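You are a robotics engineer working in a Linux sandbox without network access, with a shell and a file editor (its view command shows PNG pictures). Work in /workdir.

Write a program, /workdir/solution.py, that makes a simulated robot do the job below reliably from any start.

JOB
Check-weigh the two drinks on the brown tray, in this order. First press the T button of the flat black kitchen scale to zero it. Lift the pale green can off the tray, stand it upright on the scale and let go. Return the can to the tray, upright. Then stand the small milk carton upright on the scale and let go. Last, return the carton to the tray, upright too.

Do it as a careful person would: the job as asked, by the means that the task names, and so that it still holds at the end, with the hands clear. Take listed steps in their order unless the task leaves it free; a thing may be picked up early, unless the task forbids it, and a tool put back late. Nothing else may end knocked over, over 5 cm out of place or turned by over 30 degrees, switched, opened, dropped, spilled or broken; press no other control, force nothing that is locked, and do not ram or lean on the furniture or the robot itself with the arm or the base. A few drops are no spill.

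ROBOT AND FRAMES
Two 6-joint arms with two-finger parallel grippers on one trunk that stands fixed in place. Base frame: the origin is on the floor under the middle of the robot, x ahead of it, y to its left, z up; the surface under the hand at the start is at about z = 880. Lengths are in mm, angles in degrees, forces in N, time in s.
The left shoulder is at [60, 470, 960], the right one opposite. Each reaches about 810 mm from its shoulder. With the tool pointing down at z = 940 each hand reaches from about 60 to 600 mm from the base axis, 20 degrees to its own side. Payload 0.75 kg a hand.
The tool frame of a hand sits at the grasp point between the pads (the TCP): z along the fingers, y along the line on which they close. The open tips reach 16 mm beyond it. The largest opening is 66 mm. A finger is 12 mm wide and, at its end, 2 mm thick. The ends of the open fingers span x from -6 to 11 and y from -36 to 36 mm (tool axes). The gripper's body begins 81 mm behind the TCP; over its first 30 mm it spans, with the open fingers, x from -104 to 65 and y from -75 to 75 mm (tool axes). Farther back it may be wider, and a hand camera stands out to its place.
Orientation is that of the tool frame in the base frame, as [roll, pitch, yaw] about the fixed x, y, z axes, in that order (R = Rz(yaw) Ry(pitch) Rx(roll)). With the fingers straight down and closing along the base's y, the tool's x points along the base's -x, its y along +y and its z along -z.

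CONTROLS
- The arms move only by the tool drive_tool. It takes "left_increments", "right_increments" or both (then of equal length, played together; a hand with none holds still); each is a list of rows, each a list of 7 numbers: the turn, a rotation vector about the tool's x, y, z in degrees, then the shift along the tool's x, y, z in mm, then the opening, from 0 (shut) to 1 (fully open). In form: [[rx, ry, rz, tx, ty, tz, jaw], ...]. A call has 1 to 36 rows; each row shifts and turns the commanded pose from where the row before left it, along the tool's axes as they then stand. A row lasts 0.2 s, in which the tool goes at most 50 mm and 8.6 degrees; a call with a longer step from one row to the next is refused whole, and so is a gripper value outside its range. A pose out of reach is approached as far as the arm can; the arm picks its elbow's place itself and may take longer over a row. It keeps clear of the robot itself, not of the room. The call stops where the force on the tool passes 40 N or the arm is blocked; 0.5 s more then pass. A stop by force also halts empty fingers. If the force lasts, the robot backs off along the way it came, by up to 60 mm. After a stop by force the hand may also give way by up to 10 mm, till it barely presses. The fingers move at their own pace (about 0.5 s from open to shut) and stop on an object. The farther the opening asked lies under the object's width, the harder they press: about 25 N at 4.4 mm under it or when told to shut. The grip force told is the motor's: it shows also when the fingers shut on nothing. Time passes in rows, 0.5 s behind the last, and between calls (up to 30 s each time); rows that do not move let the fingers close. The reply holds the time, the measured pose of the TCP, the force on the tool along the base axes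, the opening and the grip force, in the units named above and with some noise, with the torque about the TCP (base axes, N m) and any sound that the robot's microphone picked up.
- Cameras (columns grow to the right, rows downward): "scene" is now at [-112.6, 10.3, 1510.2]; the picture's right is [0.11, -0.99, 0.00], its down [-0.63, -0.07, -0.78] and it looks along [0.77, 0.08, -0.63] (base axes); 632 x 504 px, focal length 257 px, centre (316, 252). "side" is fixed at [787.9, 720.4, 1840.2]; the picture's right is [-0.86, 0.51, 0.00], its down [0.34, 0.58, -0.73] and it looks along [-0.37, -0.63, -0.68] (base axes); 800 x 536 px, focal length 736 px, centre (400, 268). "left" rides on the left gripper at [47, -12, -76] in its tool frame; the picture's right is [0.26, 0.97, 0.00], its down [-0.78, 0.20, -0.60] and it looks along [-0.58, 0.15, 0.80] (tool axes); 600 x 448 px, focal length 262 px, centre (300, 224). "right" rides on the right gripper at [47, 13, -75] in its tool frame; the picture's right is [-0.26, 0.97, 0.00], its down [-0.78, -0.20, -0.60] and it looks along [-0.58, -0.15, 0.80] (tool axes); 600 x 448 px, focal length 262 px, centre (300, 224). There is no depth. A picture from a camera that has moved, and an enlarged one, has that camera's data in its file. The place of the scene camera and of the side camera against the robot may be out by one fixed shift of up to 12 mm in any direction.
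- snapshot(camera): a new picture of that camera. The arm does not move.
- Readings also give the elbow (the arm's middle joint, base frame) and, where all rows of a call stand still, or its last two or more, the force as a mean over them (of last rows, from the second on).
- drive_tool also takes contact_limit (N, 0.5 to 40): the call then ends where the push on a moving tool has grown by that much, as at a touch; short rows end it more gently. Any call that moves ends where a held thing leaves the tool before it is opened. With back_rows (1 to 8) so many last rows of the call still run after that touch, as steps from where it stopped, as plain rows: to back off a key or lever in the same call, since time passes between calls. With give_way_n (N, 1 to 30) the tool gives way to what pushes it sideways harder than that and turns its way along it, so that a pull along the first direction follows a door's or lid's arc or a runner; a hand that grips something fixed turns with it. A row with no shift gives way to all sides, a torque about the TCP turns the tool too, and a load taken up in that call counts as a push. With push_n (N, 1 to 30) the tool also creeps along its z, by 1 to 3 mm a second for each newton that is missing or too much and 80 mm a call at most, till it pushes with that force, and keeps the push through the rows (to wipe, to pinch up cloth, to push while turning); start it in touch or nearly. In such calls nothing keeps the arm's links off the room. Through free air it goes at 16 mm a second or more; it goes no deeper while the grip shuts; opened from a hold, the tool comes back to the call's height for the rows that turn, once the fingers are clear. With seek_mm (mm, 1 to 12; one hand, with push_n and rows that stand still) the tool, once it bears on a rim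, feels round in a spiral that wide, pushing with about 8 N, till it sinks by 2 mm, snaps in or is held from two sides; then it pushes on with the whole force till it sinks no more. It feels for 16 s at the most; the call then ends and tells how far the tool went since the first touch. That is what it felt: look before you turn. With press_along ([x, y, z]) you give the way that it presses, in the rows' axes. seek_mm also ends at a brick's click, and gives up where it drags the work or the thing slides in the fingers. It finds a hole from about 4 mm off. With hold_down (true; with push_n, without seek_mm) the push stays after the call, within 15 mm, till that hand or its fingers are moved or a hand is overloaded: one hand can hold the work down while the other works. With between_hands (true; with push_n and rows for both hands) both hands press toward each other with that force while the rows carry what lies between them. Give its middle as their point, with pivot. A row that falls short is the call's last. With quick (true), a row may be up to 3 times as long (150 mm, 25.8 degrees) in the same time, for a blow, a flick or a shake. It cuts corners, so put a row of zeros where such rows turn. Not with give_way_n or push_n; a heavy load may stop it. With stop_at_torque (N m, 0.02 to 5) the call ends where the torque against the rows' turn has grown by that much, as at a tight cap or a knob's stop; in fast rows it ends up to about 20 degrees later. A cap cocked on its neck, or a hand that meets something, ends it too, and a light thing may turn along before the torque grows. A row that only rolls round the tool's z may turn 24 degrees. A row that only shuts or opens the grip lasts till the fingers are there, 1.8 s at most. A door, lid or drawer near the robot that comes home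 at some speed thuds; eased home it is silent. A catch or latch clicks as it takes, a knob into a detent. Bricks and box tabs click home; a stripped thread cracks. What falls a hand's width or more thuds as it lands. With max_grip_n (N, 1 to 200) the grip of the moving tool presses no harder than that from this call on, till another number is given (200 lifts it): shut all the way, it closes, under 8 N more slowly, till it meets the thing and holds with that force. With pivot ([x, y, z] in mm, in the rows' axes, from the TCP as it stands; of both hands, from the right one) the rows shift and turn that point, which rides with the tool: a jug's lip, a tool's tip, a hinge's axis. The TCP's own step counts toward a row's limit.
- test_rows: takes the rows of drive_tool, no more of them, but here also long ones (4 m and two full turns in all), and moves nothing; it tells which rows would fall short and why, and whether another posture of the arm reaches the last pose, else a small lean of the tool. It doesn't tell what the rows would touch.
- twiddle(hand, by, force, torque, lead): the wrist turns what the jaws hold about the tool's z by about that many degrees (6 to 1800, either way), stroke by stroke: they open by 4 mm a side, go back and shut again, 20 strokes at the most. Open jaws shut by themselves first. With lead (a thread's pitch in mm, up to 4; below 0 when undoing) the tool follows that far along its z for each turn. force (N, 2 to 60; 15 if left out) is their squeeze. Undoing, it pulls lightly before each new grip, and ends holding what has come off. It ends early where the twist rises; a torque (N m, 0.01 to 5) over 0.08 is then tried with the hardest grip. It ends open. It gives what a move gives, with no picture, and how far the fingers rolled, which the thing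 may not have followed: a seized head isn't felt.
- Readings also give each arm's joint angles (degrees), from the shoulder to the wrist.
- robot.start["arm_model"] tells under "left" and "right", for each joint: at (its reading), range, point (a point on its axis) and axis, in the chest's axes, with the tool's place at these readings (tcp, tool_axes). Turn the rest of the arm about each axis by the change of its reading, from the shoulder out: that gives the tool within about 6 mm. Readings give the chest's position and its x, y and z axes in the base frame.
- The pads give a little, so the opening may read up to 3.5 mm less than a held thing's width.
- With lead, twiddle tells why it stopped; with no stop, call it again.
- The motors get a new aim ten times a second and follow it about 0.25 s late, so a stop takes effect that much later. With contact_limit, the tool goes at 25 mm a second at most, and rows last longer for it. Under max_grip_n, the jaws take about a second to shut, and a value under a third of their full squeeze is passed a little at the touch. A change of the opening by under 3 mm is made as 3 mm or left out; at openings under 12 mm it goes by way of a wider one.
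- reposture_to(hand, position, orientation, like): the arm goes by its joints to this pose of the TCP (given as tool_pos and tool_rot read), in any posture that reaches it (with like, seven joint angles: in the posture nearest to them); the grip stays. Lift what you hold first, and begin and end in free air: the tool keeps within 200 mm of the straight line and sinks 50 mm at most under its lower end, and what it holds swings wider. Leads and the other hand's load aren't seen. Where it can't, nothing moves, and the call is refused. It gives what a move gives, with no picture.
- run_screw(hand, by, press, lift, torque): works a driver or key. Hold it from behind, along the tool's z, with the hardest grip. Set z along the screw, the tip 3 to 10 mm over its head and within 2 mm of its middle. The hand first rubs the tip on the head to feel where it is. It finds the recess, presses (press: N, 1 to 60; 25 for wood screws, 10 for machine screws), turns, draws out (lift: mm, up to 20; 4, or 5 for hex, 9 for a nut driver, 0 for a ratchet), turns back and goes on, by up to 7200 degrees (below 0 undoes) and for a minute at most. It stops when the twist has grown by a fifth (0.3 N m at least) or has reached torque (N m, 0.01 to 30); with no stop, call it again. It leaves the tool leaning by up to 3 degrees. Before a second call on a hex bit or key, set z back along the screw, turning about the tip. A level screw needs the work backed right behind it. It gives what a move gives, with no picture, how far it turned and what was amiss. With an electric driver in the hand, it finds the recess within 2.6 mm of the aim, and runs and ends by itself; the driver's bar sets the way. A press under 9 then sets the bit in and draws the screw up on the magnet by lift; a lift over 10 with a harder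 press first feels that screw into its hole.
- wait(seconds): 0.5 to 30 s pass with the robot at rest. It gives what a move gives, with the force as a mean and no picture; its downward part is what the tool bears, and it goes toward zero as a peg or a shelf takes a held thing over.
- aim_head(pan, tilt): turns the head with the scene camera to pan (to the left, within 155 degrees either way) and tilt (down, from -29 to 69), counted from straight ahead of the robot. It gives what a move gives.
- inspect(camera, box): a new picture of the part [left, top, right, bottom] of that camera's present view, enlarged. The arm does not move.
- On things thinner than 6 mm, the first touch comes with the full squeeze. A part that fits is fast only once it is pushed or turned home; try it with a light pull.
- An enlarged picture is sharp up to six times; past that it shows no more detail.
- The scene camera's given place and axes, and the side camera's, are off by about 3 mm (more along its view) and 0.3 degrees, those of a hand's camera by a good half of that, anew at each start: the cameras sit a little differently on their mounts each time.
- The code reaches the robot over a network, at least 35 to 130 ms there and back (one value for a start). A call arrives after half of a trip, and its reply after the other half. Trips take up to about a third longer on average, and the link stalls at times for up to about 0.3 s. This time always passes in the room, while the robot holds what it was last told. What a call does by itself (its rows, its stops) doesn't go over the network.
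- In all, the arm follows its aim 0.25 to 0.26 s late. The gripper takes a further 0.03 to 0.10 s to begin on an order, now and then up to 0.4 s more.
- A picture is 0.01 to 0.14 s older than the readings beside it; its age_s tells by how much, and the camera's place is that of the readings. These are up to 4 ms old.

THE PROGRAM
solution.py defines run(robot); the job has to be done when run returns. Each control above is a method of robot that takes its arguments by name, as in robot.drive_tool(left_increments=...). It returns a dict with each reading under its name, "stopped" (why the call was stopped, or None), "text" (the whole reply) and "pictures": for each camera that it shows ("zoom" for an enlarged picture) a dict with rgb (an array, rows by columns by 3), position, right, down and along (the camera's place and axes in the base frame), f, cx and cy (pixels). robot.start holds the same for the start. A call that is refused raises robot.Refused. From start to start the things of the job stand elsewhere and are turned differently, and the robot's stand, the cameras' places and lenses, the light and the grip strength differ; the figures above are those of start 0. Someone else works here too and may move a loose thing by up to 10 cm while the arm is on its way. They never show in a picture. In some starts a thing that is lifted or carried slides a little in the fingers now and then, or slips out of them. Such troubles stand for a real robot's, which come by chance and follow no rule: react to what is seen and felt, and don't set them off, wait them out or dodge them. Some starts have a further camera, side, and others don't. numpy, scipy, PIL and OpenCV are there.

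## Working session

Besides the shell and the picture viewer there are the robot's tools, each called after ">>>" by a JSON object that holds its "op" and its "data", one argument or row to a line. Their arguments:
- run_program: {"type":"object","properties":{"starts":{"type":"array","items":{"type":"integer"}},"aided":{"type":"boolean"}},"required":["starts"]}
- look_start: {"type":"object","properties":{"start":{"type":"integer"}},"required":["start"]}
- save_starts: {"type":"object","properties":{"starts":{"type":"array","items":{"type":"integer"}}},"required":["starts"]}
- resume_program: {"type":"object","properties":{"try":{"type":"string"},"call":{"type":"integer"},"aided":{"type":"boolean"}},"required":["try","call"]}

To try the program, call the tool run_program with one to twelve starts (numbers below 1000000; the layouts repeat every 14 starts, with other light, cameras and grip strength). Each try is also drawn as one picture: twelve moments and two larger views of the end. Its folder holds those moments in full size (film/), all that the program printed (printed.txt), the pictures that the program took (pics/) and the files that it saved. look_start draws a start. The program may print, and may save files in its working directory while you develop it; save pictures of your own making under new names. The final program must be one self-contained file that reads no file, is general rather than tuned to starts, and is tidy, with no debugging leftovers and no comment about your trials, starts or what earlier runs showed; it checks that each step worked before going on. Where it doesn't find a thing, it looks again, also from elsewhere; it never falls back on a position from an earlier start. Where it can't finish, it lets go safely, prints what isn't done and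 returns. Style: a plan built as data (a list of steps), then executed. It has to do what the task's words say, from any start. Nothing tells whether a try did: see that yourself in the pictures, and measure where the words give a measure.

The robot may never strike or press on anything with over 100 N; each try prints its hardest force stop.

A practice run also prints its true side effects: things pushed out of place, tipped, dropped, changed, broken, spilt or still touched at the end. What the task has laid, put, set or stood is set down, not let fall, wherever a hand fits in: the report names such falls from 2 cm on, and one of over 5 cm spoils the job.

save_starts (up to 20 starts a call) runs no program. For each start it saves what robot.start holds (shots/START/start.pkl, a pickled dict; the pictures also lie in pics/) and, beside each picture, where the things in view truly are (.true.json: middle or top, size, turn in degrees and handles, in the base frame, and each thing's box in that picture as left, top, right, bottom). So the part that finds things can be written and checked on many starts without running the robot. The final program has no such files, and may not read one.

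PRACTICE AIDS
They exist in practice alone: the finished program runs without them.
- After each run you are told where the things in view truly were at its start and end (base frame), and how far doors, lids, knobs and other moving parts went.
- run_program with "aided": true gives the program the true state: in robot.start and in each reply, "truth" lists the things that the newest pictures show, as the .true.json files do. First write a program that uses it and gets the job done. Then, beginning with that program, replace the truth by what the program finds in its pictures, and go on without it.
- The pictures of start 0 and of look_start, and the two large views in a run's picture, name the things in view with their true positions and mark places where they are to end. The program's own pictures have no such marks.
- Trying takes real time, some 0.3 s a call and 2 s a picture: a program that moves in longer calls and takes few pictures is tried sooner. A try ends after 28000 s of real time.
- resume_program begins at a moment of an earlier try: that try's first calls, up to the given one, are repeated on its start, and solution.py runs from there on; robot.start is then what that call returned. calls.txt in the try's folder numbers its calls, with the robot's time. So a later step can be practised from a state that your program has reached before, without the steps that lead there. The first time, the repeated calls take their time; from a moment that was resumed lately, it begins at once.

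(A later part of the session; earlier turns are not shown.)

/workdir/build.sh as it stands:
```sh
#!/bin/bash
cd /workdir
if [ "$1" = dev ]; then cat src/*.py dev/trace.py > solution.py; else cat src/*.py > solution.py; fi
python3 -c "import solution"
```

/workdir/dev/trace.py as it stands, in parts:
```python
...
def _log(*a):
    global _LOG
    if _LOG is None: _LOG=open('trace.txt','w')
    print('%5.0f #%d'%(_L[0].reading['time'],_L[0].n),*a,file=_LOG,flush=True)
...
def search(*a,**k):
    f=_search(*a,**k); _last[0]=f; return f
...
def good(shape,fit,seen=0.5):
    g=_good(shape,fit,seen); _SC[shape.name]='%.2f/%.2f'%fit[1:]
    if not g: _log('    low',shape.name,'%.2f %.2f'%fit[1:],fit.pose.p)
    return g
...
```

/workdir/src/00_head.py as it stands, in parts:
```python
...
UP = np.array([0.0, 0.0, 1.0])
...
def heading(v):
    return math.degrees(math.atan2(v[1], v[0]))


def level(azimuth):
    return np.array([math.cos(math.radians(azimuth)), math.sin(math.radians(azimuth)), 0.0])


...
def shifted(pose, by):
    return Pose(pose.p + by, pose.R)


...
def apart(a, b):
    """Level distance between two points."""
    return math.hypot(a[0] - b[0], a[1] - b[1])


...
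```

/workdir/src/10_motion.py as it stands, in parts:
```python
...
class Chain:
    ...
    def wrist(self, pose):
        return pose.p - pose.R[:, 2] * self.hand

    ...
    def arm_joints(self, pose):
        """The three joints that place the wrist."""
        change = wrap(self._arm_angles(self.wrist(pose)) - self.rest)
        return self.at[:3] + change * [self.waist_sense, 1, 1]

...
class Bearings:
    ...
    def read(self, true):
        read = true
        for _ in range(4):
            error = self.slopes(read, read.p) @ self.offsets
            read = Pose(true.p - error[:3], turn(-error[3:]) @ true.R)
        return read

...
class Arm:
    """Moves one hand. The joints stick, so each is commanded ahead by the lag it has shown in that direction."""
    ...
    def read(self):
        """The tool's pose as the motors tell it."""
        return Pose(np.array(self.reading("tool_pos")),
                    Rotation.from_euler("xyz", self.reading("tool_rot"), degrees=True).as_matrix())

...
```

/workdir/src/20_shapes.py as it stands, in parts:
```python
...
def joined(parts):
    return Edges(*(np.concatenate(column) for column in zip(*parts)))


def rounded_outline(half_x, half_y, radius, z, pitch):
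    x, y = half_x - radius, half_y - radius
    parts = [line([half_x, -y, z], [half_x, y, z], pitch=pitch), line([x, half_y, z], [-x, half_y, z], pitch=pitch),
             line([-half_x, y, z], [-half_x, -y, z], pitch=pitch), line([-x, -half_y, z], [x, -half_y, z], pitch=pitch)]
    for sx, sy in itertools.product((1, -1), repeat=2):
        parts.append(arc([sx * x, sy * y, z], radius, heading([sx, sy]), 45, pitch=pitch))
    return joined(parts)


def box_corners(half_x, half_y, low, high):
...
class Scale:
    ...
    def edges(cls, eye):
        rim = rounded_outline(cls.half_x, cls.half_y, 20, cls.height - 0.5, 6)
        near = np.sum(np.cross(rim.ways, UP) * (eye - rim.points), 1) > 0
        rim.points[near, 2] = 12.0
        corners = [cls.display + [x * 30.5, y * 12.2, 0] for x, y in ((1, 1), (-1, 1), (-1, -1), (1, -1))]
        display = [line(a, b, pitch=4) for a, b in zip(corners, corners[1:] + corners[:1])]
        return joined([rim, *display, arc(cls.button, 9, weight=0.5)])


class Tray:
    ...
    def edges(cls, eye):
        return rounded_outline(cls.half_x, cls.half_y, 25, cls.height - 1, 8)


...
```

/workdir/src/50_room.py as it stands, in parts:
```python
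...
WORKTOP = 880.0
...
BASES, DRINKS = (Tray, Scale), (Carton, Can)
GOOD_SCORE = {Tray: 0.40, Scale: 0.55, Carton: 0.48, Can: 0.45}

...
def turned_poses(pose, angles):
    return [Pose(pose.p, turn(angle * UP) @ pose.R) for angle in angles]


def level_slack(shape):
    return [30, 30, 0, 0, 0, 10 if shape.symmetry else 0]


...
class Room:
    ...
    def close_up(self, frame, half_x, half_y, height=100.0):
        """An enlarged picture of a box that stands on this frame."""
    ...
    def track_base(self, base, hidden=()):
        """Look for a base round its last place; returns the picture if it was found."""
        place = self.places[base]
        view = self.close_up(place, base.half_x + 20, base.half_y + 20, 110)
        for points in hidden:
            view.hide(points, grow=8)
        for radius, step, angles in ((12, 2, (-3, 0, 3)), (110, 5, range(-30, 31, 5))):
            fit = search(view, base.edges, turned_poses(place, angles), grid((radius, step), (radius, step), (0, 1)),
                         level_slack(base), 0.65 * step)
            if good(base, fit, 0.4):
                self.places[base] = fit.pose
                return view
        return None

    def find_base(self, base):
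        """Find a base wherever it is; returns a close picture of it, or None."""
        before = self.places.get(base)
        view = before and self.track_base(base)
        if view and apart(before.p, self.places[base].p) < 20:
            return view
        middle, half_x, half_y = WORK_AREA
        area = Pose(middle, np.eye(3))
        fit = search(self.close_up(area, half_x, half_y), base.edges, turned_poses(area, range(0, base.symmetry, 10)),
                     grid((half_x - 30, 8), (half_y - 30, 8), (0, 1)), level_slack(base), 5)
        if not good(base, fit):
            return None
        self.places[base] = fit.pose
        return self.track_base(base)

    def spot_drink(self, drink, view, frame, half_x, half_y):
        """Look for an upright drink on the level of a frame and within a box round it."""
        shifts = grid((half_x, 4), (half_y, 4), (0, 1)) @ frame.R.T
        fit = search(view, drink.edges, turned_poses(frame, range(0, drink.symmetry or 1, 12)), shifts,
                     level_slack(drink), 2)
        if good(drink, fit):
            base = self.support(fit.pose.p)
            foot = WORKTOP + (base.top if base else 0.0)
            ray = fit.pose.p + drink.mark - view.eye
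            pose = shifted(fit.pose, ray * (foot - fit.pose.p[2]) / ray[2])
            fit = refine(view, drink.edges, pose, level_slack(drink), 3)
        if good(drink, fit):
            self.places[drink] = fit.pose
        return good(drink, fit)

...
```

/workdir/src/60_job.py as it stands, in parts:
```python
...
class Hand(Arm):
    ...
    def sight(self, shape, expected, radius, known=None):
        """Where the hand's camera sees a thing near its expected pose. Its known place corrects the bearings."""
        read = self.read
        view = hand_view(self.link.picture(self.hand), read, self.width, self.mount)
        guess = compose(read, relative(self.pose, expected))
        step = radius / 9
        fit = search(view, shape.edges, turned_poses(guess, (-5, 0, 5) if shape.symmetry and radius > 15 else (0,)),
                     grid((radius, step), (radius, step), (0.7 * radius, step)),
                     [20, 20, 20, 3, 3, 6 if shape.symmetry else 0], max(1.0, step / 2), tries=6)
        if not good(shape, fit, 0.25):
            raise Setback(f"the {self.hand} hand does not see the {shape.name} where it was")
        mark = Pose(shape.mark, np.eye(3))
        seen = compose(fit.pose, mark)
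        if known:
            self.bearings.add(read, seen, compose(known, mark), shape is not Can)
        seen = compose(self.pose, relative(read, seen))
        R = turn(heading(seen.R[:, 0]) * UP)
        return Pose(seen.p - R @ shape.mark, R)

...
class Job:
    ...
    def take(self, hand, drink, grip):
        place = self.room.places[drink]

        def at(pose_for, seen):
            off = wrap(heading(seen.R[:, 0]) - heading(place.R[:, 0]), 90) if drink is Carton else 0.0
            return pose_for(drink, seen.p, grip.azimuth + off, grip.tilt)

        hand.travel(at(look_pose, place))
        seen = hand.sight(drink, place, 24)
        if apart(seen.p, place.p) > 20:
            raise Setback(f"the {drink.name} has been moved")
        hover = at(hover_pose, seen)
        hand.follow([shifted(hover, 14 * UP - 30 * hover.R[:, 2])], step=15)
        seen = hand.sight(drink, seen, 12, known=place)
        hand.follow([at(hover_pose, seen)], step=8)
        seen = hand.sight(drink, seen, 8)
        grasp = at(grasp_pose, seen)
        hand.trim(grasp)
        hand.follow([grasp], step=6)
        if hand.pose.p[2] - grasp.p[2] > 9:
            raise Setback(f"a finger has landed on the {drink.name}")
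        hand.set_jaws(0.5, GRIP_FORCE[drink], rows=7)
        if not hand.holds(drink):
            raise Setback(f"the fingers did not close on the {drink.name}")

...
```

```bash
cd /workdir && python3 - <<'E'
def sub(f,*pairs):
    s=open(f).read()
    for a,b in pairs:
        assert s.count(a)==1,(f,a,s.count(a))
        s=s.replace(a,b)
    open(f,'w').write(s)
sub('src/20_shapes.py',
("""        rim = rounded_outline(cls.half_x, cls.half_y, 20, cls.height - 0.5, 6)
        near = np.sum(np.cross(rim.ways, UP) * (eye - rim.points), 1) > 0
        rim.points[near, 2] = 12.0
""","""        rim = rounded_outline(cls.half_x, cls.half_y, 20, eye, 12.0, cls.height - 0.5, 6)
"""),
("rounded_outline(cls.half_x, cls.half_y, 25, cls.height - 1, 8)","rounded_outline(cls.half_x + 0.5, cls.half_y + 0.5, 25, eye, 17.0, cls.height - 0.5, 8)"),
("def rounded_outline(half_x, half_y, radius, z, pitch):\n",'def rounded_outline(half_x, half_y, radius, eye, near_z, z, pitch):\n    """Outline of a slab: its top edge at z, but on the sides that face the eye its lower edge at near_z."""\n'),
("""heading([sx, sy]), 45, pitch=pitch))
    return joined(parts)""","""heading([sx, sy]), 45, pitch=pitch))
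    rim = joined(parts)
    rim.points[np.sum(np.cross(rim.ways, UP) * (eye - rim.points), 1) > 0, 2] = near_z
    return rim"""))
sub('src/50_room.py',
("""    return [30, 30, 0, 0, 0, 10 if shape.symmetry else 0]
""","""    return [30, 30, 12 if shape in BASES else 0, 0, 0, 10 if shape.symmetry else 0]


def grounded(view, pose, height):
    \"\"\"The pose, slid along the line of sight till its foot is at this height.\"\"\"
    ray = pose.p - view.eye
    return shifted(pose, ray * (height - pose.p[2]) / ray[2])
"""),
("""                self.places[base] = fit.pose
                return view""","""                self.places[base] = grounded(view, fit.pose, WORKTOP)
                return view"""),
("""        fit = search(self.close_up(area, half_x, half_y), base.edges, turned_poses(area, range(0, base.symmetry, 10)),
""","""        view = self.close_up(area, half_x, half_y)
        fit = search(view, base.edges, turned_poses(area, range(0, base.symmetry, 10)),
"""),
("""        self.places[base] = fit.pose
        return self.track_base""","""        self.places[base] = grounded(view, fit.pose, WORKTOP)
        return self.track_base"""),
("""            foot = WORKTOP + (base.top if base else 0.0)
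            ray = fit.pose.p + drink.mark - view.eye
            pose = shifted(fit.pose, ray * (foot - fit.pose.p[2]) / ray[2])
""","""            pose = grounded(view, fit.pose, WORKTOP + (base.top if base else 0.0))
"""),
("Tray: 0.40","Tray: 0.48"))
sub('src/60_job.py',
("good(shape, fit, 0.25)","good(shape, fit, 0.25 if radius > 15 else 0.12)"),
("shifted(hover, 14 * UP - 30 * hover.R[:, 2])","shifted(hover, np.interp(grip.tilt, [50, 74], [30, 8]) * UP - 30 * level(grip.azimuth))"))
E
cat >> dev/trace.py <<'E'
_fo=Arm.follow
def _f(self,w,step=25.0,degrees=5.0,settle=True):
    q0=self.chain.arm_joints(self.read); _fo(self,w,step,degrees,settle)
    if step<30:
        r=self.bearings.read(w[-1]); q=self.chain.arm_joints(r)
        _log('     follow',self.hand[0],'J%.1f'%self.jaw,'out %.0f'%apart(self.chain.wrist(r),self.chain.shoulder),'dq',q-q0,'err q',np.round(self.chain.arm_joints(self.read)-q,2).tolist(),'cmd',np.round(self.chain.arm_joints(self.command)-q,2).tolist(),'err',self.pose.p-w[-1].p,'learnt',np.round(self.learnt[1],2).tolist())
Arm.follow=_f
E
./build.sh dev
```

```text
(no output)
```

>>> {"op": "run_program", "data": {
  "starts": [71,72,75,78,79,80,81,82],
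  "aided": true
}}

```text
start 71: the program ran to its end; ended at 301 s after 168 calls; force stops 0; side effects: none; picture: runs/014_start71/film.png
truly, at the start (base frame, mm): kitchen scale tare button middle [436.0, -251.0, 899.0], slid to -0.0 (shut 0.0, open 2.0); empty soda can middle [480.0, 120.0, 945.0], turned -90.0 degrees; kitchen scale middle [374.0, -170.0, 889.0], turned 5.0 degrees; mess tray middle [480.0, 170.0, 890.0], turned 0.0 degrees; chocolate milk carton middle [480.0, 250.0, 933.0], turned -90.0 degrees
truly, at the end (base frame, mm): kitchen scale tare button middle [436.0, -251.0, 899.0], slid to -0.0 (shut 0.0, open 2.0); empty soda can middle [483.0, 116.0, 945.0], turned -90.0 degrees; kitchen scale middle [374.0, -170.0, 889.0], turned 5.0 degrees; mess tray middle [480.0, 170.0, 890.0], turned 0.0 degrees; chocolate milk carton middle [483.0, 233.0, 933.0], turned -94.0 degrees; orange middle [366.0, -609.0, 921.0], turned -101.0 degrees; orange middle [354.0, -685.0, 918.0], turned -39.0 degrees; orange middle [440.0, -628.0, 919.0], turned -52.0 degrees
truly, parts that move: kitchen scale tare button slides from 0 (shut) to 2 (open) mm: -0 at the start, -0 to 2 on the way, -0 at the end; third island back left drawer slides from 0 (shut) to 260 (open) mm: 0 at the start, 0 to 0 on the way, 0 at the end; bread bin lid turns from 0 (shut) to 78 (open) degrees: -0 at the start, -0 to -0 on the way, -0 at the end

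start 72: the program ran to its end; ended at 299 s after 164 calls; force stops 0; side effects: none; picture: runs/014_start72/film.png
truly, at the start (base frame, mm): kitchen scale tare button middle [543.0, -273.0, 899.0], slid to -0.0 (shut 0.0, open 2.0); empty soda can middle [480.0, 120.0, 945.0], turned -90.0 degrees; kitchen scale middle [477.0, -195.0, 889.0], turned 8.0 degrees; mess tray middle [480.0, 170.0, 890.0], turned 0.0 degrees; chocolate milk carton middle [480.0, 250.0, 933.0], turned -90.0 degrees; orange middle [354.0, -685.0, 918.0], turned -39.0 degrees; orange middle [356.0, -782.0, 920.0], turned -171.0 degrees; orange middle [366.0, -609.0, 921.0], turned -101.0 degrees; orange middle [451.0, -708.0, 919.0], turned 135.0 degrees; orange crate middle [440.0, -770.0, 935.0], turned -94.0 degrees; orange middle [336.0, -854.0, 919.0], turned 124.0 degrees; orange middle [453.0, -780.0, 920.0], turned 53.0 degrees; orange middle [440.0, -628.0, 919.0], turned -52.0 degrees; orange middle [440.0, -865.0, 920.0], turned -141.0 degrees; orange middle [340.0, -940.0, 921.0], turned -107.0 degrees; orange middle [543.0, -617.0, 921.0], turned 125.0 degrees
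truly, at the end (base frame, mm): kitchen scale tare button middle [543.0, -273.0, 899.0], slid to -0.0 (shut 0.0, open 2.0); empty soda can middle [447.0, 106.0, 945.0], turned -87.0 degrees; kitchen scale middle [477.0, -195.0, 889.0], turned 8.0 degrees; mess tray middle [480.0, 170.0, 890.0], turned 0.0 degrees; chocolate milk carton middle [447.0, 237.0, 933.0], turned -83.0 degrees; orange middle [366.0, -609.0, 921.0], turned -101.0 degrees; orange middle [440.0, -628.0, 919.0], turned -52.0 degrees; orange middle [354.0, -685.0, 918.0], turned -39.0 degrees
truly, parts that move: kitchen scale tare button slides from 0 (shut) to 2 (open) mm: -0 at the start, -0 to 1.8 on the way, -0 at the end; third island back left drawer slides from 0 (shut) to 260 (open) mm: 0 at the start, 0 to 0 on the way, 0 at the end; bread bin lid turns from 0 (shut) to 78 (open) degrees: -0 at the start, -0 to -0 on the way, -0 at the end

start 75: the program ran to its end; ended at 309 s after 166 calls; force stops 0; side effects: none; picture: runs/014_start75/film.png
truly, at the start (base frame, mm): kitchen scale tare button middle [357.0, -57.0, 899.0], slid to -0.0 (shut 0.0, open 2.0); empty soda can middle [480.0, 70.0, 945.0], turned -90.0 degrees; kitchen scale middle [413.0, -142.0, 889.0], turned -179.0 degrees; mess tray middle [480.0, 120.0, 890.0], turned 0.0 degrees; chocolate milk carton middle [480.0, 200.0, 933.0], turned -90.0 degrees
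truly, at the end (base frame, mm): kitchen scale tare button middle [357.0, -57.0, 899.0], slid to -0.0 (shut 0.0, open 2.0); empty soda can middle [483.0, 74.0, 945.0], turned -91.0 degrees; kitchen scale middle [413.0, -142.0, 889.0], turned -179.0 degrees; mess tray middle [480.0, 120.0, 890.0], turned 0.0 degrees; chocolate milk carton middle [468.0, 186.0, 933.0], turned -85.0 degrees; orange middle [366.0, -659.0, 921.0], turned -101.0 degrees; salad spinner crank middle [284.0, 750.0, 947.0], turned to 0.0 degrees (shut 0.0, open 360.0); orange middle [440.0, -678.0, 919.0], turned -52.0 degrees; orange middle [354.0, -735.0, 918.0], turned -39.0 degrees
truly, parts that move: kitchen scale tare button slides from 0 (shut) to 2 (open) mm: -0 at the start, -0 to 1.2 on the way, -0 at the end; salad spinner crank turns from 0 (shut) to 360 (open) degrees: 0 at the start, 0 to 0 on the way, 0 at the end

start 78: the program ran to its end; ended at 115 s after 89 calls; force stops 0; side effects: soda can was dragged, not carried; picture: runs/014_start78/film.png
truly, at the start (base frame, mm): kitchen scale tare button middle [338.0, -125.0, 899.0], slid to -0.0 (shut 0.0, open 2.0); empty soda can middle [480.0, 120.0, 945.0], turned -90.0 degrees; kitchen scale middle [440.0, -114.0, 889.0], turned -117.0 degrees; mess tray middle [480.0, 170.0, 890.0], turned 0.0 degrees; chocolate milk carton middle [480.0, 250.0, 933.0], turned -90.0 degrees
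truly, at the end (base frame, mm): kitchen scale tare button middle [338.0, -125.0, 899.0], slid to -0.0 (shut 0.0, open 2.0); empty soda can middle [430.0, 181.0, 945.0], turned -91.0 degrees; kitchen scale middle [440.0, -114.0, 889.0], turned -117.0 degrees; mess tray middle [480.0, 170.0, 890.0], turned 0.0 degrees; chocolate milk carton middle [480.0, 250.0, 933.0], turned -90.0 degrees; orange middle [366.0, -609.0, 921.0], turned -101.0 degrees; orange middle [440.0, -628.0, 919.0], turned -52.0 degrees; orange middle [354.0, -685.0, 918.0], turned -39.0 degrees
truly, parts that move: kitchen scale tare button slides from 0 (shut) to 2 (open) mm: -0 at the start, -0 to 2 on the way, -0 at the end; bread bin lid turns from 0 (shut) to 78 (open) degrees: -0 at the start, -0 to -0 on the way, -0 at the end
Trying again: the left hand does not see the can where it was.
Stopped: the carton cannot be found standing upright. Not done: stand the can on the scale and let go; return the can to the tray; stand the carton on the scale and let go; return the carton to the tray; check that both drinks stand on the tray.

start 79: the program ran to its end; ended at 356 s after 205 calls; force stops 0; side effects: none; picture: runs/014_start79/film.png
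truly, at the start (base frame, mm): kitchen scale tare button middle [410.0, -365.0, 899.0], slid to -0.0 (shut 0.0, open 2.0); empty soda can middle [480.0, 20.0, 945.0], turned -90.0 degrees; kitchen scale middle [387.0, -265.0, 889.0], turned -20.0 degrees; mess tray middle [480.0, 70.0, 890.0], turned 0.0 degrees; chocolate milk carton middle [480.0, 150.0, 933.0], turned -90.0 degrees
truly, at the end (base frame, mm): kitchen scale tare button middle [479.0, -368.0, 899.0], slid to -0.0 (shut 0.0, open 2.0); empty soda can middle [479.0, 22.0, 945.0], turned -90.0 degrees; kitchen scale middle [454.0, -269.0, 889.0], turned -19.0 degrees; mess tray middle [480.0, 70.0, 890.0], turned 0.0 degrees; chocolate milk carton middle [387.0, 119.0, 933.0], turned -131.0 degrees; salad spinner crank middle [284.0, 700.0, 947.0], turned to 0.0 degrees (shut 0.0, open 360.0); orange middle [366.0, -710.0, 921.0], turned -101.0 degrees
truly, parts that move: kitchen scale tare button slides from 0 (shut) to 2 (open) mm: -0 at the start, -0 to 2 on the way, -0 at the end; salad spinner crank turns from 0 (shut) to 360 (open) degrees: 0 at the start, 0 to 0 on the way, 0 at the end; salad spinner lid turns from 0 (shut) to 105 (open) degrees: -0 at the start, -0 to -0 on the way, -0 at the end; third island back left drawer slides from 0 (shut) to 260 (open) mm: 0 at the start, 0 to 0 on the way, 0 at the end; bread bin lid turns from 0 (shut) to 78 (open) degrees: -0 at the start, -0 to -0 on the way, -0 at the end
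Trying again: the right hand does not see the scale where it was.

start 80: the program ran to its end; ended at 296 s after 166 calls; force stops 0; side effects: none; picture: runs/014_start80/film.png
truly, at the start (base frame, mm): kitchen scale tare button middle [429.0, -57.0, 899.0], slid to -0.0 (shut 0.0, open 2.0); empty soda can middle [480.0, 120.0, 945.0], turned -90.0 degrees; kitchen scale middle [352.0, -124.0, 889.0], turned 98.0 degrees; mess tray middle [480.0, 170.0, 890.0], turned 0.0 degrees; chocolate milk carton middle [480.0, 250.0, 933.0], turned -90.0 degrees
truly, at the end (base frame, mm): kitchen scale tare button middle [429.0, -57.0, 899.0], slid to -0.0 (shut 0.0, open 2.0); empty soda can middle [483.0, 120.0, 945.0], turned -91.0 degrees; kitchen scale middle [352.0, -124.0, 889.0], turned 98.0 degrees; mess tray middle [480.0, 170.0, 890.0], turned 0.0 degrees; chocolate milk carton middle [483.0, 235.0, 933.0], turned -93.0 degrees; orange middle [366.0, -609.0, 921.0], turned -101.0 degrees; orange middle [440.0, -628.0, 919.0], turned -52.0 degrees; orange middle [354.0, -685.0, 918.0], turned -39.0 degrees
truly, parts that move: kitchen scale tare button slides from 0 (shut) to 2 (open) mm: -0 at the start, -0 to 2 on the way, -0 at the end

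start 81: the program ran to its end; ended at 302 s after 162 calls; force stops 0; side effects: none; picture: runs/014_start81/film.png
truly, at the start (base frame, mm): kitchen scale tare button middle [393.0, -222.0, 899.0], slid to -0.0 (shut 0.0, open 2.0); empty soda can middle [480.0, 120.0, 945.0], turned -90.0 degrees; kitchen scale middle [459.0, -144.0, 889.0], turned -73.0 degrees; mess tray middle [480.0, 170.0, 890.0], turned 0.0 degrees; chocolate milk carton middle [480.0, 250.0, 933.0], turned -90.0 degrees
truly, at the end (base frame, mm): kitchen scale tare button middle [393.0, -222.0, 899.0], slid to -0.0 (shut 0.0, open 2.0); empty soda can middle [451.0, 111.0, 945.0], turned -108.0 degrees; kitchen scale middle [459.0, -144.0, 889.0], turned -73.0 degrees; mess tray middle [480.0, 170.0, 890.0], turned 0.0 degrees; chocolate milk carton middle [468.0, 236.0, 933.0], turned -95.0 degrees; orange middle [366.0, -609.0, 921.0], turned -101.0 degrees; orange middle [354.0, -685.0, 918.0], turned -39.0 degrees; orange middle [440.0, -628.0, 919.0], turned -52.0 degrees
truly, parts that move: kitchen scale tare button slides from 0 (shut) to 2 (open) mm: -0 at the start, -0 to 2 on the way, -0 at the end; bread bin lid turns from 0 (shut) to 78 (open) degrees: -0 at the start, -0 to -0 on the way, -0 at the end; third island back left drawer slides from 0 (shut) to 260 (open) mm: 0 at the start, 0 to 0 on the way, 0 at the end

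start 82: the program ran to its end; ended at 370 s after 198 calls; force stops 0; side effects: none; picture: runs/014_start82/film.png
truly, at the start (base frame, mm): kitchen scale tare button middle [557.0, -240.0, 899.0], slid to -0.0 (shut 0.0, open 2.0); empty soda can middle [530.0, 120.0, 945.0], turned -90.0 degrees; kitchen scale middle [472.0, -184.0, 889.0], turned 24.0 degrees; mess tray middle [530.0, 170.0, 890.0], turned 0.0 degrees; chocolate milk carton middle [530.0, 250.0, 933.0], turned -90.0 degrees; orange middle [404.0, -685.0, 918.0], turned -39.0 degrees; orange middle [406.0, -782.0, 920.0], turned -171.0 degrees; orange middle [416.0, -610.0, 921.0], turned -101.0 degrees; orange middle [385.0, -854.0, 919.0], turned 124.0 degrees; orange middle [501.0, -708.0, 919.0], turned 135.0 degrees; orange crate middle [490.0, -770.0, 935.0], turned -94.0 degrees; orange middle [490.0, -628.0, 919.0], turned -52.0 degrees; orange middle [503.0, -780.0, 920.0], turned 53.0 degrees; orange middle [490.0, -865.0, 920.0], turned -141.0 degrees; orange middle [390.0, -941.0, 921.0], turned -107.0 degrees; orange middle [592.0, -617.0, 921.0], turned 125.0 degrees
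truly, at the end (base frame, mm): kitchen scale tare button middle [557.0, -240.0, 899.0], slid to -0.0 (shut 0.0, open 2.0); empty soda can middle [441.0, 105.0, 945.0], turned -106.0 degrees; kitchen scale middle [472.0, -184.0, 889.0], turned 24.0 degrees; mess tray middle [530.0, 170.0, 890.0], turned 0.0 degrees; chocolate milk carton middle [440.0, 233.0, 933.0], turned -83.0 degrees; orange middle [416.0, -610.0, 921.0], turned -101.0 degrees; orange middle [404.0, -685.0, 918.0], turned -39.0 degrees; orange middle [490.0, -628.0, 919.0], turned -52.0 degrees
truly, parts that move: kitchen scale tare button slides from 0 (shut) to 2 (open) mm: -0 at the start, -0 to 2 on the way, -0 at the end; third island back left drawer slides from 0 (shut) to 260 (open) mm: 0 at the start, 0 to 0 on the way, 0 at the end; bread bin lid turns from 0 (shut) to 78 (open) degrees: -0 at the start, -0 to -0 on the way, -0 at the end
```

```bash
cd /workdir; python3 dev/summ.py runs/014_*
```

```text
014_start71   301 #168 {'carton': 0.6, 'scale': 0.73, 'can': 0.58} clicks 1 
   can l-0/55 w58.5 at[-0.2  0.2  2.7] carried z918 tilt1 -> w58.5 touch -0/6
   can l-63/55 w58.5 at[ 0.1 -0.2  0. ] carried z918 tilt0 -> w58.5 touch +1/6
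   carton l1/48 w56.8 at[ 1.  -0.  -0.4] carried z909 tilt2 -> w56.8 touch +0/7
   carton l-50/48 w56.8 at[1.  0.8 6.5] carried z929 tilt1 -> w56.8 touch -7/8
014_start72   298 #164 {'carton': 0.6, 'scale': 0.73, 'can': 0.59} clicks 1 
   can r66/74 w57.8 at[0.4 1.2 4.7] carried z921 tilt1 -> w57.8 touch -2/6
   can r57/55 w58.5 at[-0.  -0.2  0.4] carried z920 tilt0 -> w58.5 touch -3/4
   carton l1/62 w56.6 at[ 1.6 -0.7  2.7] carried z911 tilt1 -> w56.6 touch -2/7
   carton l-47/62 w56.6 at[-0.8  1.7 -2.3] carried z918 tilt2 -> w56.6 touch +3/3
014_start75   309 #166 {'carton': 0.59, 'scale': 0.69, 'can': 0.62} clicks 1 
   can r52/55 w58.1 at[-0.3  0.4 -2.2] carried z912 tilt0 -> w58.1 touch +4/5
   can r80/55 w58.9 at[0.9 1.3 1.3] carried z919 tilt1 -> w58.9 touch -3/7
   carton l0/48 w56.9 at[ 0.4 -2.1  0.2] carried z909 tilt2 -> w56.9 touch +3/6
   carton l-60/48 w56.9 at[1.  0.3 1.4] carried z923 tilt2 -> w56.9 touch -3/5
014_start78   115 #89  {'carton': 0.57, 'scale': 0.69, 'can': 0.64} clicks 1 
   can l-1/55
      ***    85 #55   sight FAIL can 0.20 0.69 true [430. 181. 884.] yaw -91 tilt 0
      ***    85 #55 PRINT Trying again: the left hand does not see the can where it was.
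      ***   115 #89 PRINT Stopped: the carton cannot be found standing upright. Not done: stand the can on the scale and let go; return the can to the tray; stand the carton on the
014_start79   355 #205 {'carton': 0.61, 'scale': 0.72, 'can': 0.65} clicks 1 
      ***    60 #40   sight FAIL scale 0.30 0.25 true [ 454. -269.  880.] yaw -19 tilt 0
      ***    60 #40 PRINT Trying again: the right hand does not see the scale where it was.
   can r48/48 w59.4 at[ 0.7 -0.3  3.1] carried z917 tilt1 -> w59.4 touch -2/6
   can r2/48 w58.5 at[-1.8  1.7 -0.5] carried z916 tilt1 -> w58.5 touch -3/5
   carton l1/48 w56.8 at[ 0.5 -0.8 -2.2] carried z916 tilt0 -> w56.8 touch +1/4
   carton r64/40 w56.8 at[-0.   2.1  1.6] carried z917 tilt0 -> w56.8 touch +1/5
   carton r15/40 w56.8 at[-0.9  1.6 -1.6] carried z909 tilt1 -> w56.8 touch +5/4
014_start80   296 #166 {'carton': 0.61, 'scale': 0.63, 'can': 0.62} clicks 1 
   can l-1/48 w59.2 at[-0.7  0.7 -0.1] carried z918 tilt0 -> w59.2 touch +0/6
   can l-65/48 w59.0 at[0.3 0.1 0.2] carried z918 tilt0 -> w59.0 touch +2/4
   carton l1/48 w56.8 at[ 0.7 -0.  -0.3] carried z914 tilt0 -> w56.8 touch -0/3
   carton l-53/48 w57.0 at[1.9 0.1 7.1] carried z928 tilt1 -> w57.0 touch -6/7
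014_start81   302 #162 {'carton': 0.56, 'scale': 0.63, 'can': 0.57} clicks 1 
   can l-1/62 w57.7 at[-1.5  1.4 -0.3] carried z914 tilt0 -> w57.7 touch +3/3
   can r16/55 w58.9 at[ 1.2 -1.9  1. ] carried z916 tilt0 -> w58.9 touch +0/7
   carton l1/55 w56.8 at[0.4 2.2 0.9] carried z908 tilt1 -> w56.8 touch +6/4
   carton l-44/55 w56.8 at[-0.7 -0.1  8.3] carried z925 tilt4 -> w56.8 touch -0/4
014_start82   369 #198 {'carton': 0.55, 'scale': 0.73, 'can': 0.56} clicks 1 
   can l3/40 w60.5 at[1.  1.2 2.4] carried z918 tilt2 -> w59.2 touch -5/7
   can r42/62 w58.0 at[ 1.4 -0.2  5. ] carried z917 tilt2 -> w57.2 touch -9/9
   can r-4/55 w58.2 at[ 0.3 -0.1 -1.1] carried z919 tilt0 -> w58.2 touch -6/5
   carton l1/62 w56.8 at[-1.  -0.3 -0.8] carried z908 tilt1 -> w56.8 touch +3/6
   carton l-45/68 w56.8 at[0.7 1.4 1.7] carried z923 tilt1 -> w56.8 touch -0/5
```

```bash
cd /workdir; ls; wc -l src/*.py dev/*.py; cat build.sh; cat src/00_head.py src/10_motion.py
```

```text
build.sh
dev
dump.py
mont.py
pics
runs
shots
solution.py
src
start0
v
    85 src/00_head.py
   245 src/10_motion.py
   129 src/20_shapes.py
   167 src/30_vision.py
   213 src/40_plan.py
   157 src/50_room.py
   310 src/60_job.py
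    54 dev/base.py
    26 dev/e1.py
    29 dev/e2.py
     9 dev/e3.py
    15 dev/e4.py
    21 dev/e5.py
    22 dev/e6.py
    11 dev/e7.py
    32 dev/e8.py
    19 dev/e9.py
    22 dev/kin.py
    15 dev/lib.py
    23 dev/link.py
    21 dev/summ.py
     9 dev/t1.py
    20 dev/t10.py
    21 dev/t11.py
    13 dev/t12.py
    15 dev/t13.py
    27 dev/t14.py
    25 dev/t15.py
    23 dev/t16.py
    15 dev/t17.py
    17 dev/t18.py
     6 dev/t2.py
    11 dev/t3.py
    21 dev/t4.py
    18 dev/t5.py
    41 dev/t6.py
     6 dev/t7.py
    25 dev/t8.py
    20 dev/t9.py
    81 dev/trace.py
    17 dev/util.py
  2056 total
#!/bin/bash
cd /workdir
if [ "$1" = dev ]; then cat src/*.py dev/trace.py > solution.py; else cat src/*.py > solution.py; fi
python3 -c "import solution"
"""Check-weigh a can and a milk carton from a tray on a kitchen scale.

Lengths are in mm and angles in degrees, in the robot's base frame unless said otherwise.
"""
import itertools
import math
from collections import namedtuple

import cv2
import numpy as np
from scipy.spatial.transform import Rotation

UP = np.array([0.0, 0.0, 1.0])


class Trouble(Exception):
    """A step cannot be finished."""


class Setback(Trouble):
    """One attempt at a step has failed; another may work."""


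# ---------------------------------------------------------------- geometry

Pose = namedtuple("Pose", "p R")


def unit(v):
    return v / np.linalg.norm(v, axis=-1, keepdims=True)


def turn(vector):
    """Rotation matrix of a rotation vector in degrees."""
    return cv2.Rodrigues(np.radians(np.asarray(vector, float)))[0]


def turn_of(R):
    """Rotation vector, in degrees, of a rotation matrix."""
    return Rotation.from_matrix(R).as_rotvec(degrees=True)


def wrap(angle, period=360.0):
    return (angle + period / 2) % period - period / 2


def heading(v):
    return math.degrees(math.atan2(v[1], v[0]))


def level(azimuth):
    return np.array([math.cos(math.radians(azimuth)), math.sin(math.radians(azimuth)), 0.0])


def pointing(azimuth, tilt):
    """Tool axes with the fingers closing level, leaning by tilt from straight down toward azimuth."""
    z = level(azimuth) * math.sin(math.radians(tilt)) - UP * math.cos(math.radians(tilt))
    y = level(azimuth + 90)
    return np.column_stack([np.cross(y, z), y, z])


def shifted(pose, by):
    return Pose(pose.p + by, pose.R)


def compose(frame, pose):
    return Pose(frame.p + frame.R @ pose.p, frame.R @ pose.R)


def relative(frame, pose):
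    return Pose(frame.R.T @ (pose.p - frame.p), frame.R.T @ pose.R)


def apart(a, b):
    """Level distance between two points."""
    return math.hypot(a[0] - b[0], a[1] - b[1])


def between(a, b, step, degrees):
    """Evenly spaced poses after a, up to and with b."""
    rotation = turn_of(b.R @ a.R.T)
    n = max(1, math.ceil(np.linalg.norm(b.p - a.p) / step), math.ceil(np.linalg.norm(rotation) / degrees))
    return [Pose(a.p + (b.p - a.p) * k / n, turn(rotation * k / n) @ a.R) for k in range(1, n + 1)]


# ---------------------------------------------------------------- the arms

JOINTS = [0, 1, 3, 4, 5, 6]         # of the seven that are told, these move
FULL_OPENING = 66.0


class Link:
    """Passes calls to the robot; keeps the newest readings and counts the clicks that were heard."""

    def __init__(self, robot):
        self.robot, self.reading, self.clicks = robot, robot.start, 0

    def call(self, name, **arguments):
        reply = getattr(self.robot, name)(**arguments)
        if "left_tool_pos" in reply:
            self.reading = reply
        self.clicks += sum(line.startswith("heard") and "click" in line for line in reply["text"].splitlines())
        return reply

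    def picture(self, camera):
        return self.call("snapshot", camera=camera)["pictures"][camera]


class Chain:
    """Kinematics of one arm, from the model that the robot tells."""

    def __init__(self, start, hand):
        model = start["arm_model"][hand]
        chest, axes = np.array(start["chest position"]), np.array(start["chest axes"])
        self.at = np.array(model["at"])[JOINTS]
        self.range = np.array(model["range"])[JOINTS]
        self.points = chest + np.array(model["point"])[JOINTS] @ axes
        self.axes = unit(np.array(model["axis"])[JOINTS] @ axes)
        self.shoulder, elbow, wrist = self.points[[1, 2, 4]]
        self.upper, self.fore = np.linalg.norm(elbow - self.shoulder), np.linalg.norm(wrist - elbow)
        self.hand = np.linalg.norm(chest + np.array(model["tcp"]) @ axes - wrist)
        self.rest = self._arm_angles(wrist)
        self.waist_sense = np.sign(self.axes[0, 2])

    def wrist(self, pose):
        return pose.p - pose.R[:, 2] * self.hand

    def stretch(self, pose):
        return np.linalg.norm(self.wrist(pose) - self.shoulder)

    def _arm_angles(self, wrist):
        """Heading, lean of the upper arm and bend of the elbow that bring the wrist there."""
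        v = wrist - self.shoulder
        d = np.linalg.norm(v)
        inner = math.acos(np.clip((self.upper ** 2 + d * d - self.fore ** 2) / (2 * self.upper * d), -1, 1))
        bend = math.acos(np.clip((d * d - self.upper ** 2 - self.fore ** 2) / (2 * self.upper * self.fore), -1, 1))
        return np.array([heading(v), math.degrees(math.acos(v[2] / d) - inner), math.degrees(bend)])

    def arm_joints(self, pose):
        """The three joints that place the wrist."""
        change = wrap(self._arm_angles(self.wrist(pose)) - self.rest)
        return self.at[:3] + change * [self.waist_sense, 1, 1]

    def limbs(self, pose):
        """Directions of the elbow's axis, the upper arm and the forearm."""
        azimuth, lean, bend = self._arm_angles(self.wrist(pose))
        upper, fore = (level(azimuth) * math.sin(a) + UP * math.cos(a) for a in np.radians([lean, lean + bend]))
        return level(azimuth + 90), upper, fore

    def wrist_angles(self, pose):
        """Bend between the forearm and the tool (singular at zero), and the forearm's roll."""
        across, _, fore = self.limbs(pose)
        z = pose.R[:, 2]
        return math.degrees(math.acos(np.clip(fore @ z, -1, 1))), heading([z @ np.cross(across, fore), z @ across])

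    def joint_lines(self, pose):
        """The six joints' axes, and a point on each."""
        across, upper, fore = self.limbs(pose)
        z, wrist = pose.R[:, 2], self.wrist(pose)
        return (np.array([UP, across, across, fore, unit(np.cross(fore, z) + 1e-9 * across), z]),
                np.array([self.shoulder, self.shoulder, self.shoulder + self.upper * upper, wrist, wrist, wrist]))

    def offset(self, pose, change):
        """The pose after the first three joints have turned on by change."""
        axes, points = self.joint_lines(pose)
        for joint in (2, 1, 0):
            R = turn(axes[joint] * change[joint] * (self.waist_sense if joint == 0 else 1))
            pose = Pose(points[joint] + R @ (pose.p - points[joint]), R @ pose.R)
        return pose

    def within_reach(self, pose):
        """The pose, drawn in toward the shoulder if the arm would have to be straight."""
        v = self.wrist(pose) - self.shoulder
        allowed = math.sqrt(max((self.upper + self.fore - 4) ** 2 - v[2] ** 2, 0))
        return shifted(pose, -max(0.0, math.hypot(v[0], v[1]) - allowed) * level(heading(v)))

    def swing(self, a, b):
        """Poses from a to b on the way round the shoulder, which keeps the wrist in reach and unwound."""
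        ends = []
        for pose in (a, b):
            wrist = self.wrist(pose) - self.shoulder
            back = turn(-heading(wrist) * UP)
            ends.append((heading(wrist), Pose(back @ wrist, back @ pose.R)))
        (first, near), (last, far) = ends
        n = math.ceil(max(np.linalg.norm(b.p - a.p) / 30, np.linalg.norm(turn_of(b.R @ a.R.T)) / 5, 1))
        poses = []
        for share in np.arange(1, n + 1) / n:
            round_by = turn((first + share * wrap(last - first)) * UP)
            R = round_by @ turn(share * turn_of(far.R @ near.R.T)) @ near.R
            poses.append(Pose(self.shoulder + round_by @ (near.p + share * (far.p - near.p)) + R[:, 2] * self.hand, R))
        return poses


class Bearings:
    """Where a hand truly is against its readings, learnt from what its camera sees of things whose place is known.

    The unknowns are an offset of each joint and a shift of the head's camera.
    """
    SPREAD = np.array([1.0, 0.7, 0.6, 2.5, 2.0, 2.0, 9.0, 9.0, 5.0])

    def __init__(self, chain):
        self.chain, self.offsets, self.sightings = chain, np.zeros(9), []

    @property
    def shift(self):
        return self.offsets[6:]

    def slopes(self, read, point):
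        """Shift of a point that rides with the hand, and the hand's turn, for a unit of each unknown."""
        axes, points = self.chain.joint_lines(read)
        return np.block([[np.cross(np.radians(axes), point - points).T, np.eye(3)], [axes.T, np.zeros((3, 3))]])

    def true(self, read):
        error = self.slopes(read, read.p) @ self.offsets
        return Pose(read.p + error[:3], turn(error[3:]) @ read.R)

    def read(self, true):
        read = true
        for _ in range(4):
            error = self.slopes(read, read.p) @ self.offsets
            read = Pose(true.p - error[:3], turn(-error[3:]) @ true.R)
        return read

    def add(self, read, seen, known, turn_counts):
        """At this reading a frame was seen at one pose, and is known to be at another."""
        weights = np.array([0.25, 0.25, 0.33, 0.8, 0.8, 0.7 * turn_counts])
        miss = np.r_[known.p - seen.p, turn_of(known.R @ seen.R.T)]
        self.sightings.append((self.slopes(read, seen.p) * weights[:, None], miss * weights))
        trust = np.ones(len(self.sightings))
        for _ in range(6):
            normal = np.diag(self.SPREAD ** -2.0) + sum(t * A.T @ A for t, (A, _) in zip(trust, self.sightings))
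            self.offsets = np.linalg.solve(normal, sum(t * A.T @ b for t, (A, b) in zip(trust, self.sightings)))
            trust = np.array([1 / (1 + np.sum((b - A @ self.offsets) ** 2) / 9) ** 2 for A, b in self.sightings])


class Arm:
    """Moves one hand. The joints stick, so each is commanded ahead by the lag it has shown in that direction."""

    def __init__(self, link, hand):
        self.link, self.hand = link, hand
        self.chain = Chain(link.reading, hand)
        self.bearings = Bearings(self.chain)
        self.command, self.command_known = self.read, False
        self.jaw = 1.0
        self.learnt = np.zeros((3, 2))          # correction of the lag: joint by direction (falling, rising)

    def reading(self, name):
        return self.link.reading[f"{self.hand}_{name}"]

    @property
    def read(self):
        """The tool's pose as the motors tell it."""
        return Pose(np.array(self.reading("tool_pos")),
                    Rotation.from_euler("xyz", self.reading("tool_rot"), degrees=True).as_matrix())

    @property
    def pose(self):
        """The tool's pose in the room."""
        return self.bearings.true(self.read)

    @property
    def width(self):
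        return self.reading("gripper_width")

    def lags(self, read):
        """Lag of each arm joint in both directions; the shoulder's grows with the weight it holds out."""
        lift = np.interp(apart(self.chain.wrist(read), self.chain.shoulder), [150, 410, 540], [0.7, 1.5, 2.4])
        return np.array([[-0.15, 0.15], [-lift, 0.4], [-0.35, 0.35]]) + self.learnt

    def drive(self, commands, **options):
        """Play these commanded poses, a row each."""
        rows, poses, last = [], [], self.command
        for command in commands:
            for pose in between(last, self.chain.within_reach(command), 46, 8):
                step = relative(last, pose)
                rows.append([float(v) for v in (*turn_of(step.R), *step.p, self.jaw)])
                poses.append(pose)
                last = pose
        for first in range(0, len(rows), 36):
            batch = rows[first:first + 36]
            stopped = self.link.call("drive_tool", **{self.hand + "_increments": batch}, **options)["stopped"]
            if stopped:
                self.command, self.command_known = self.read, False
                raise Setback(f"the {self.hand} arm was stopped: {stopped}")
            self.command = poses[first + len(batch) - 1]

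    def follow(self, waypoints, step=25.0, degrees=5.0, settle=True):
        """Go through these poses in the room on straight lines; settling takes the strain off the joints."""
        path = [self.pose]
        for waypoint in waypoints:
            path += between(path[-1], waypoint, step, degrees)
        path = [self.read] + [self.chain.within_reach(self.bearings.read(pose)) for pose in path[1:]]
        joints = [self.chain.arm_joints(read) for read in path]
        sense, turned_at, commands = np.zeros(3), joints[0].copy(), []
        for read, q in zip(path[1:], joints[1:]):
            moved = np.abs(q - turned_at) > 0.04
            sense[moved], turned_at[moved] = np.sign(q - turned_at)[moved], q[moved]
            lags = self.lags(read)
            commands.append(self.chain.offset(read, lags.mean(1) + sense * (lags[:, 1] - lags[:, 0]) / 2))
        slack = [self.chain.offset(path[-1], lags.mean(1))] if settle else []
        self.drive(commands + [commands[-1]] * 2 + slack)
        short = np.clip(joints[-1] - self.chain.arm_joints(self.read), -0.6, 0.6)
        for joint in np.flatnonzero(sense):
            self.learnt[joint, int(sense[joint] > 0)] += 0.8 * short[joint]

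    def travel(self, pose):
        """A longer move through free air."""
        self.follow(self.chain.swing(self.pose, pose), step=40, degrees=7)

    def reset_command(self):
        """Name the commanded pose outright; after a stop it is not known exactly. In free air only."""
        self.command = self.read
        self.link.call("reposture_to", hand=self.hand, position=self.reading("tool_pos"),
                       orientation=self.reading("tool_rot"), like=self.reading("joint angles"))
        self.command_known, self.learnt = True, np.zeros((3, 2))

    def set_jaws(self, opening, force=200, rows=5):
        self.jaw = opening
        self.drive([self.command] * rows, max_grip_n=force)

    def bearing_force(self):
        """Upward force on the resting tool, with the joints' friction in it."""
        return self.reading("mean force")[2]

    def sink(self, depth):
        """Command the tool lower, from where it was last commanded."""
        lower = shifted(self.command, -depth * UP)
        self.drive(between(self.command, lower, 2.0, 5) + [lower] * 3)
```

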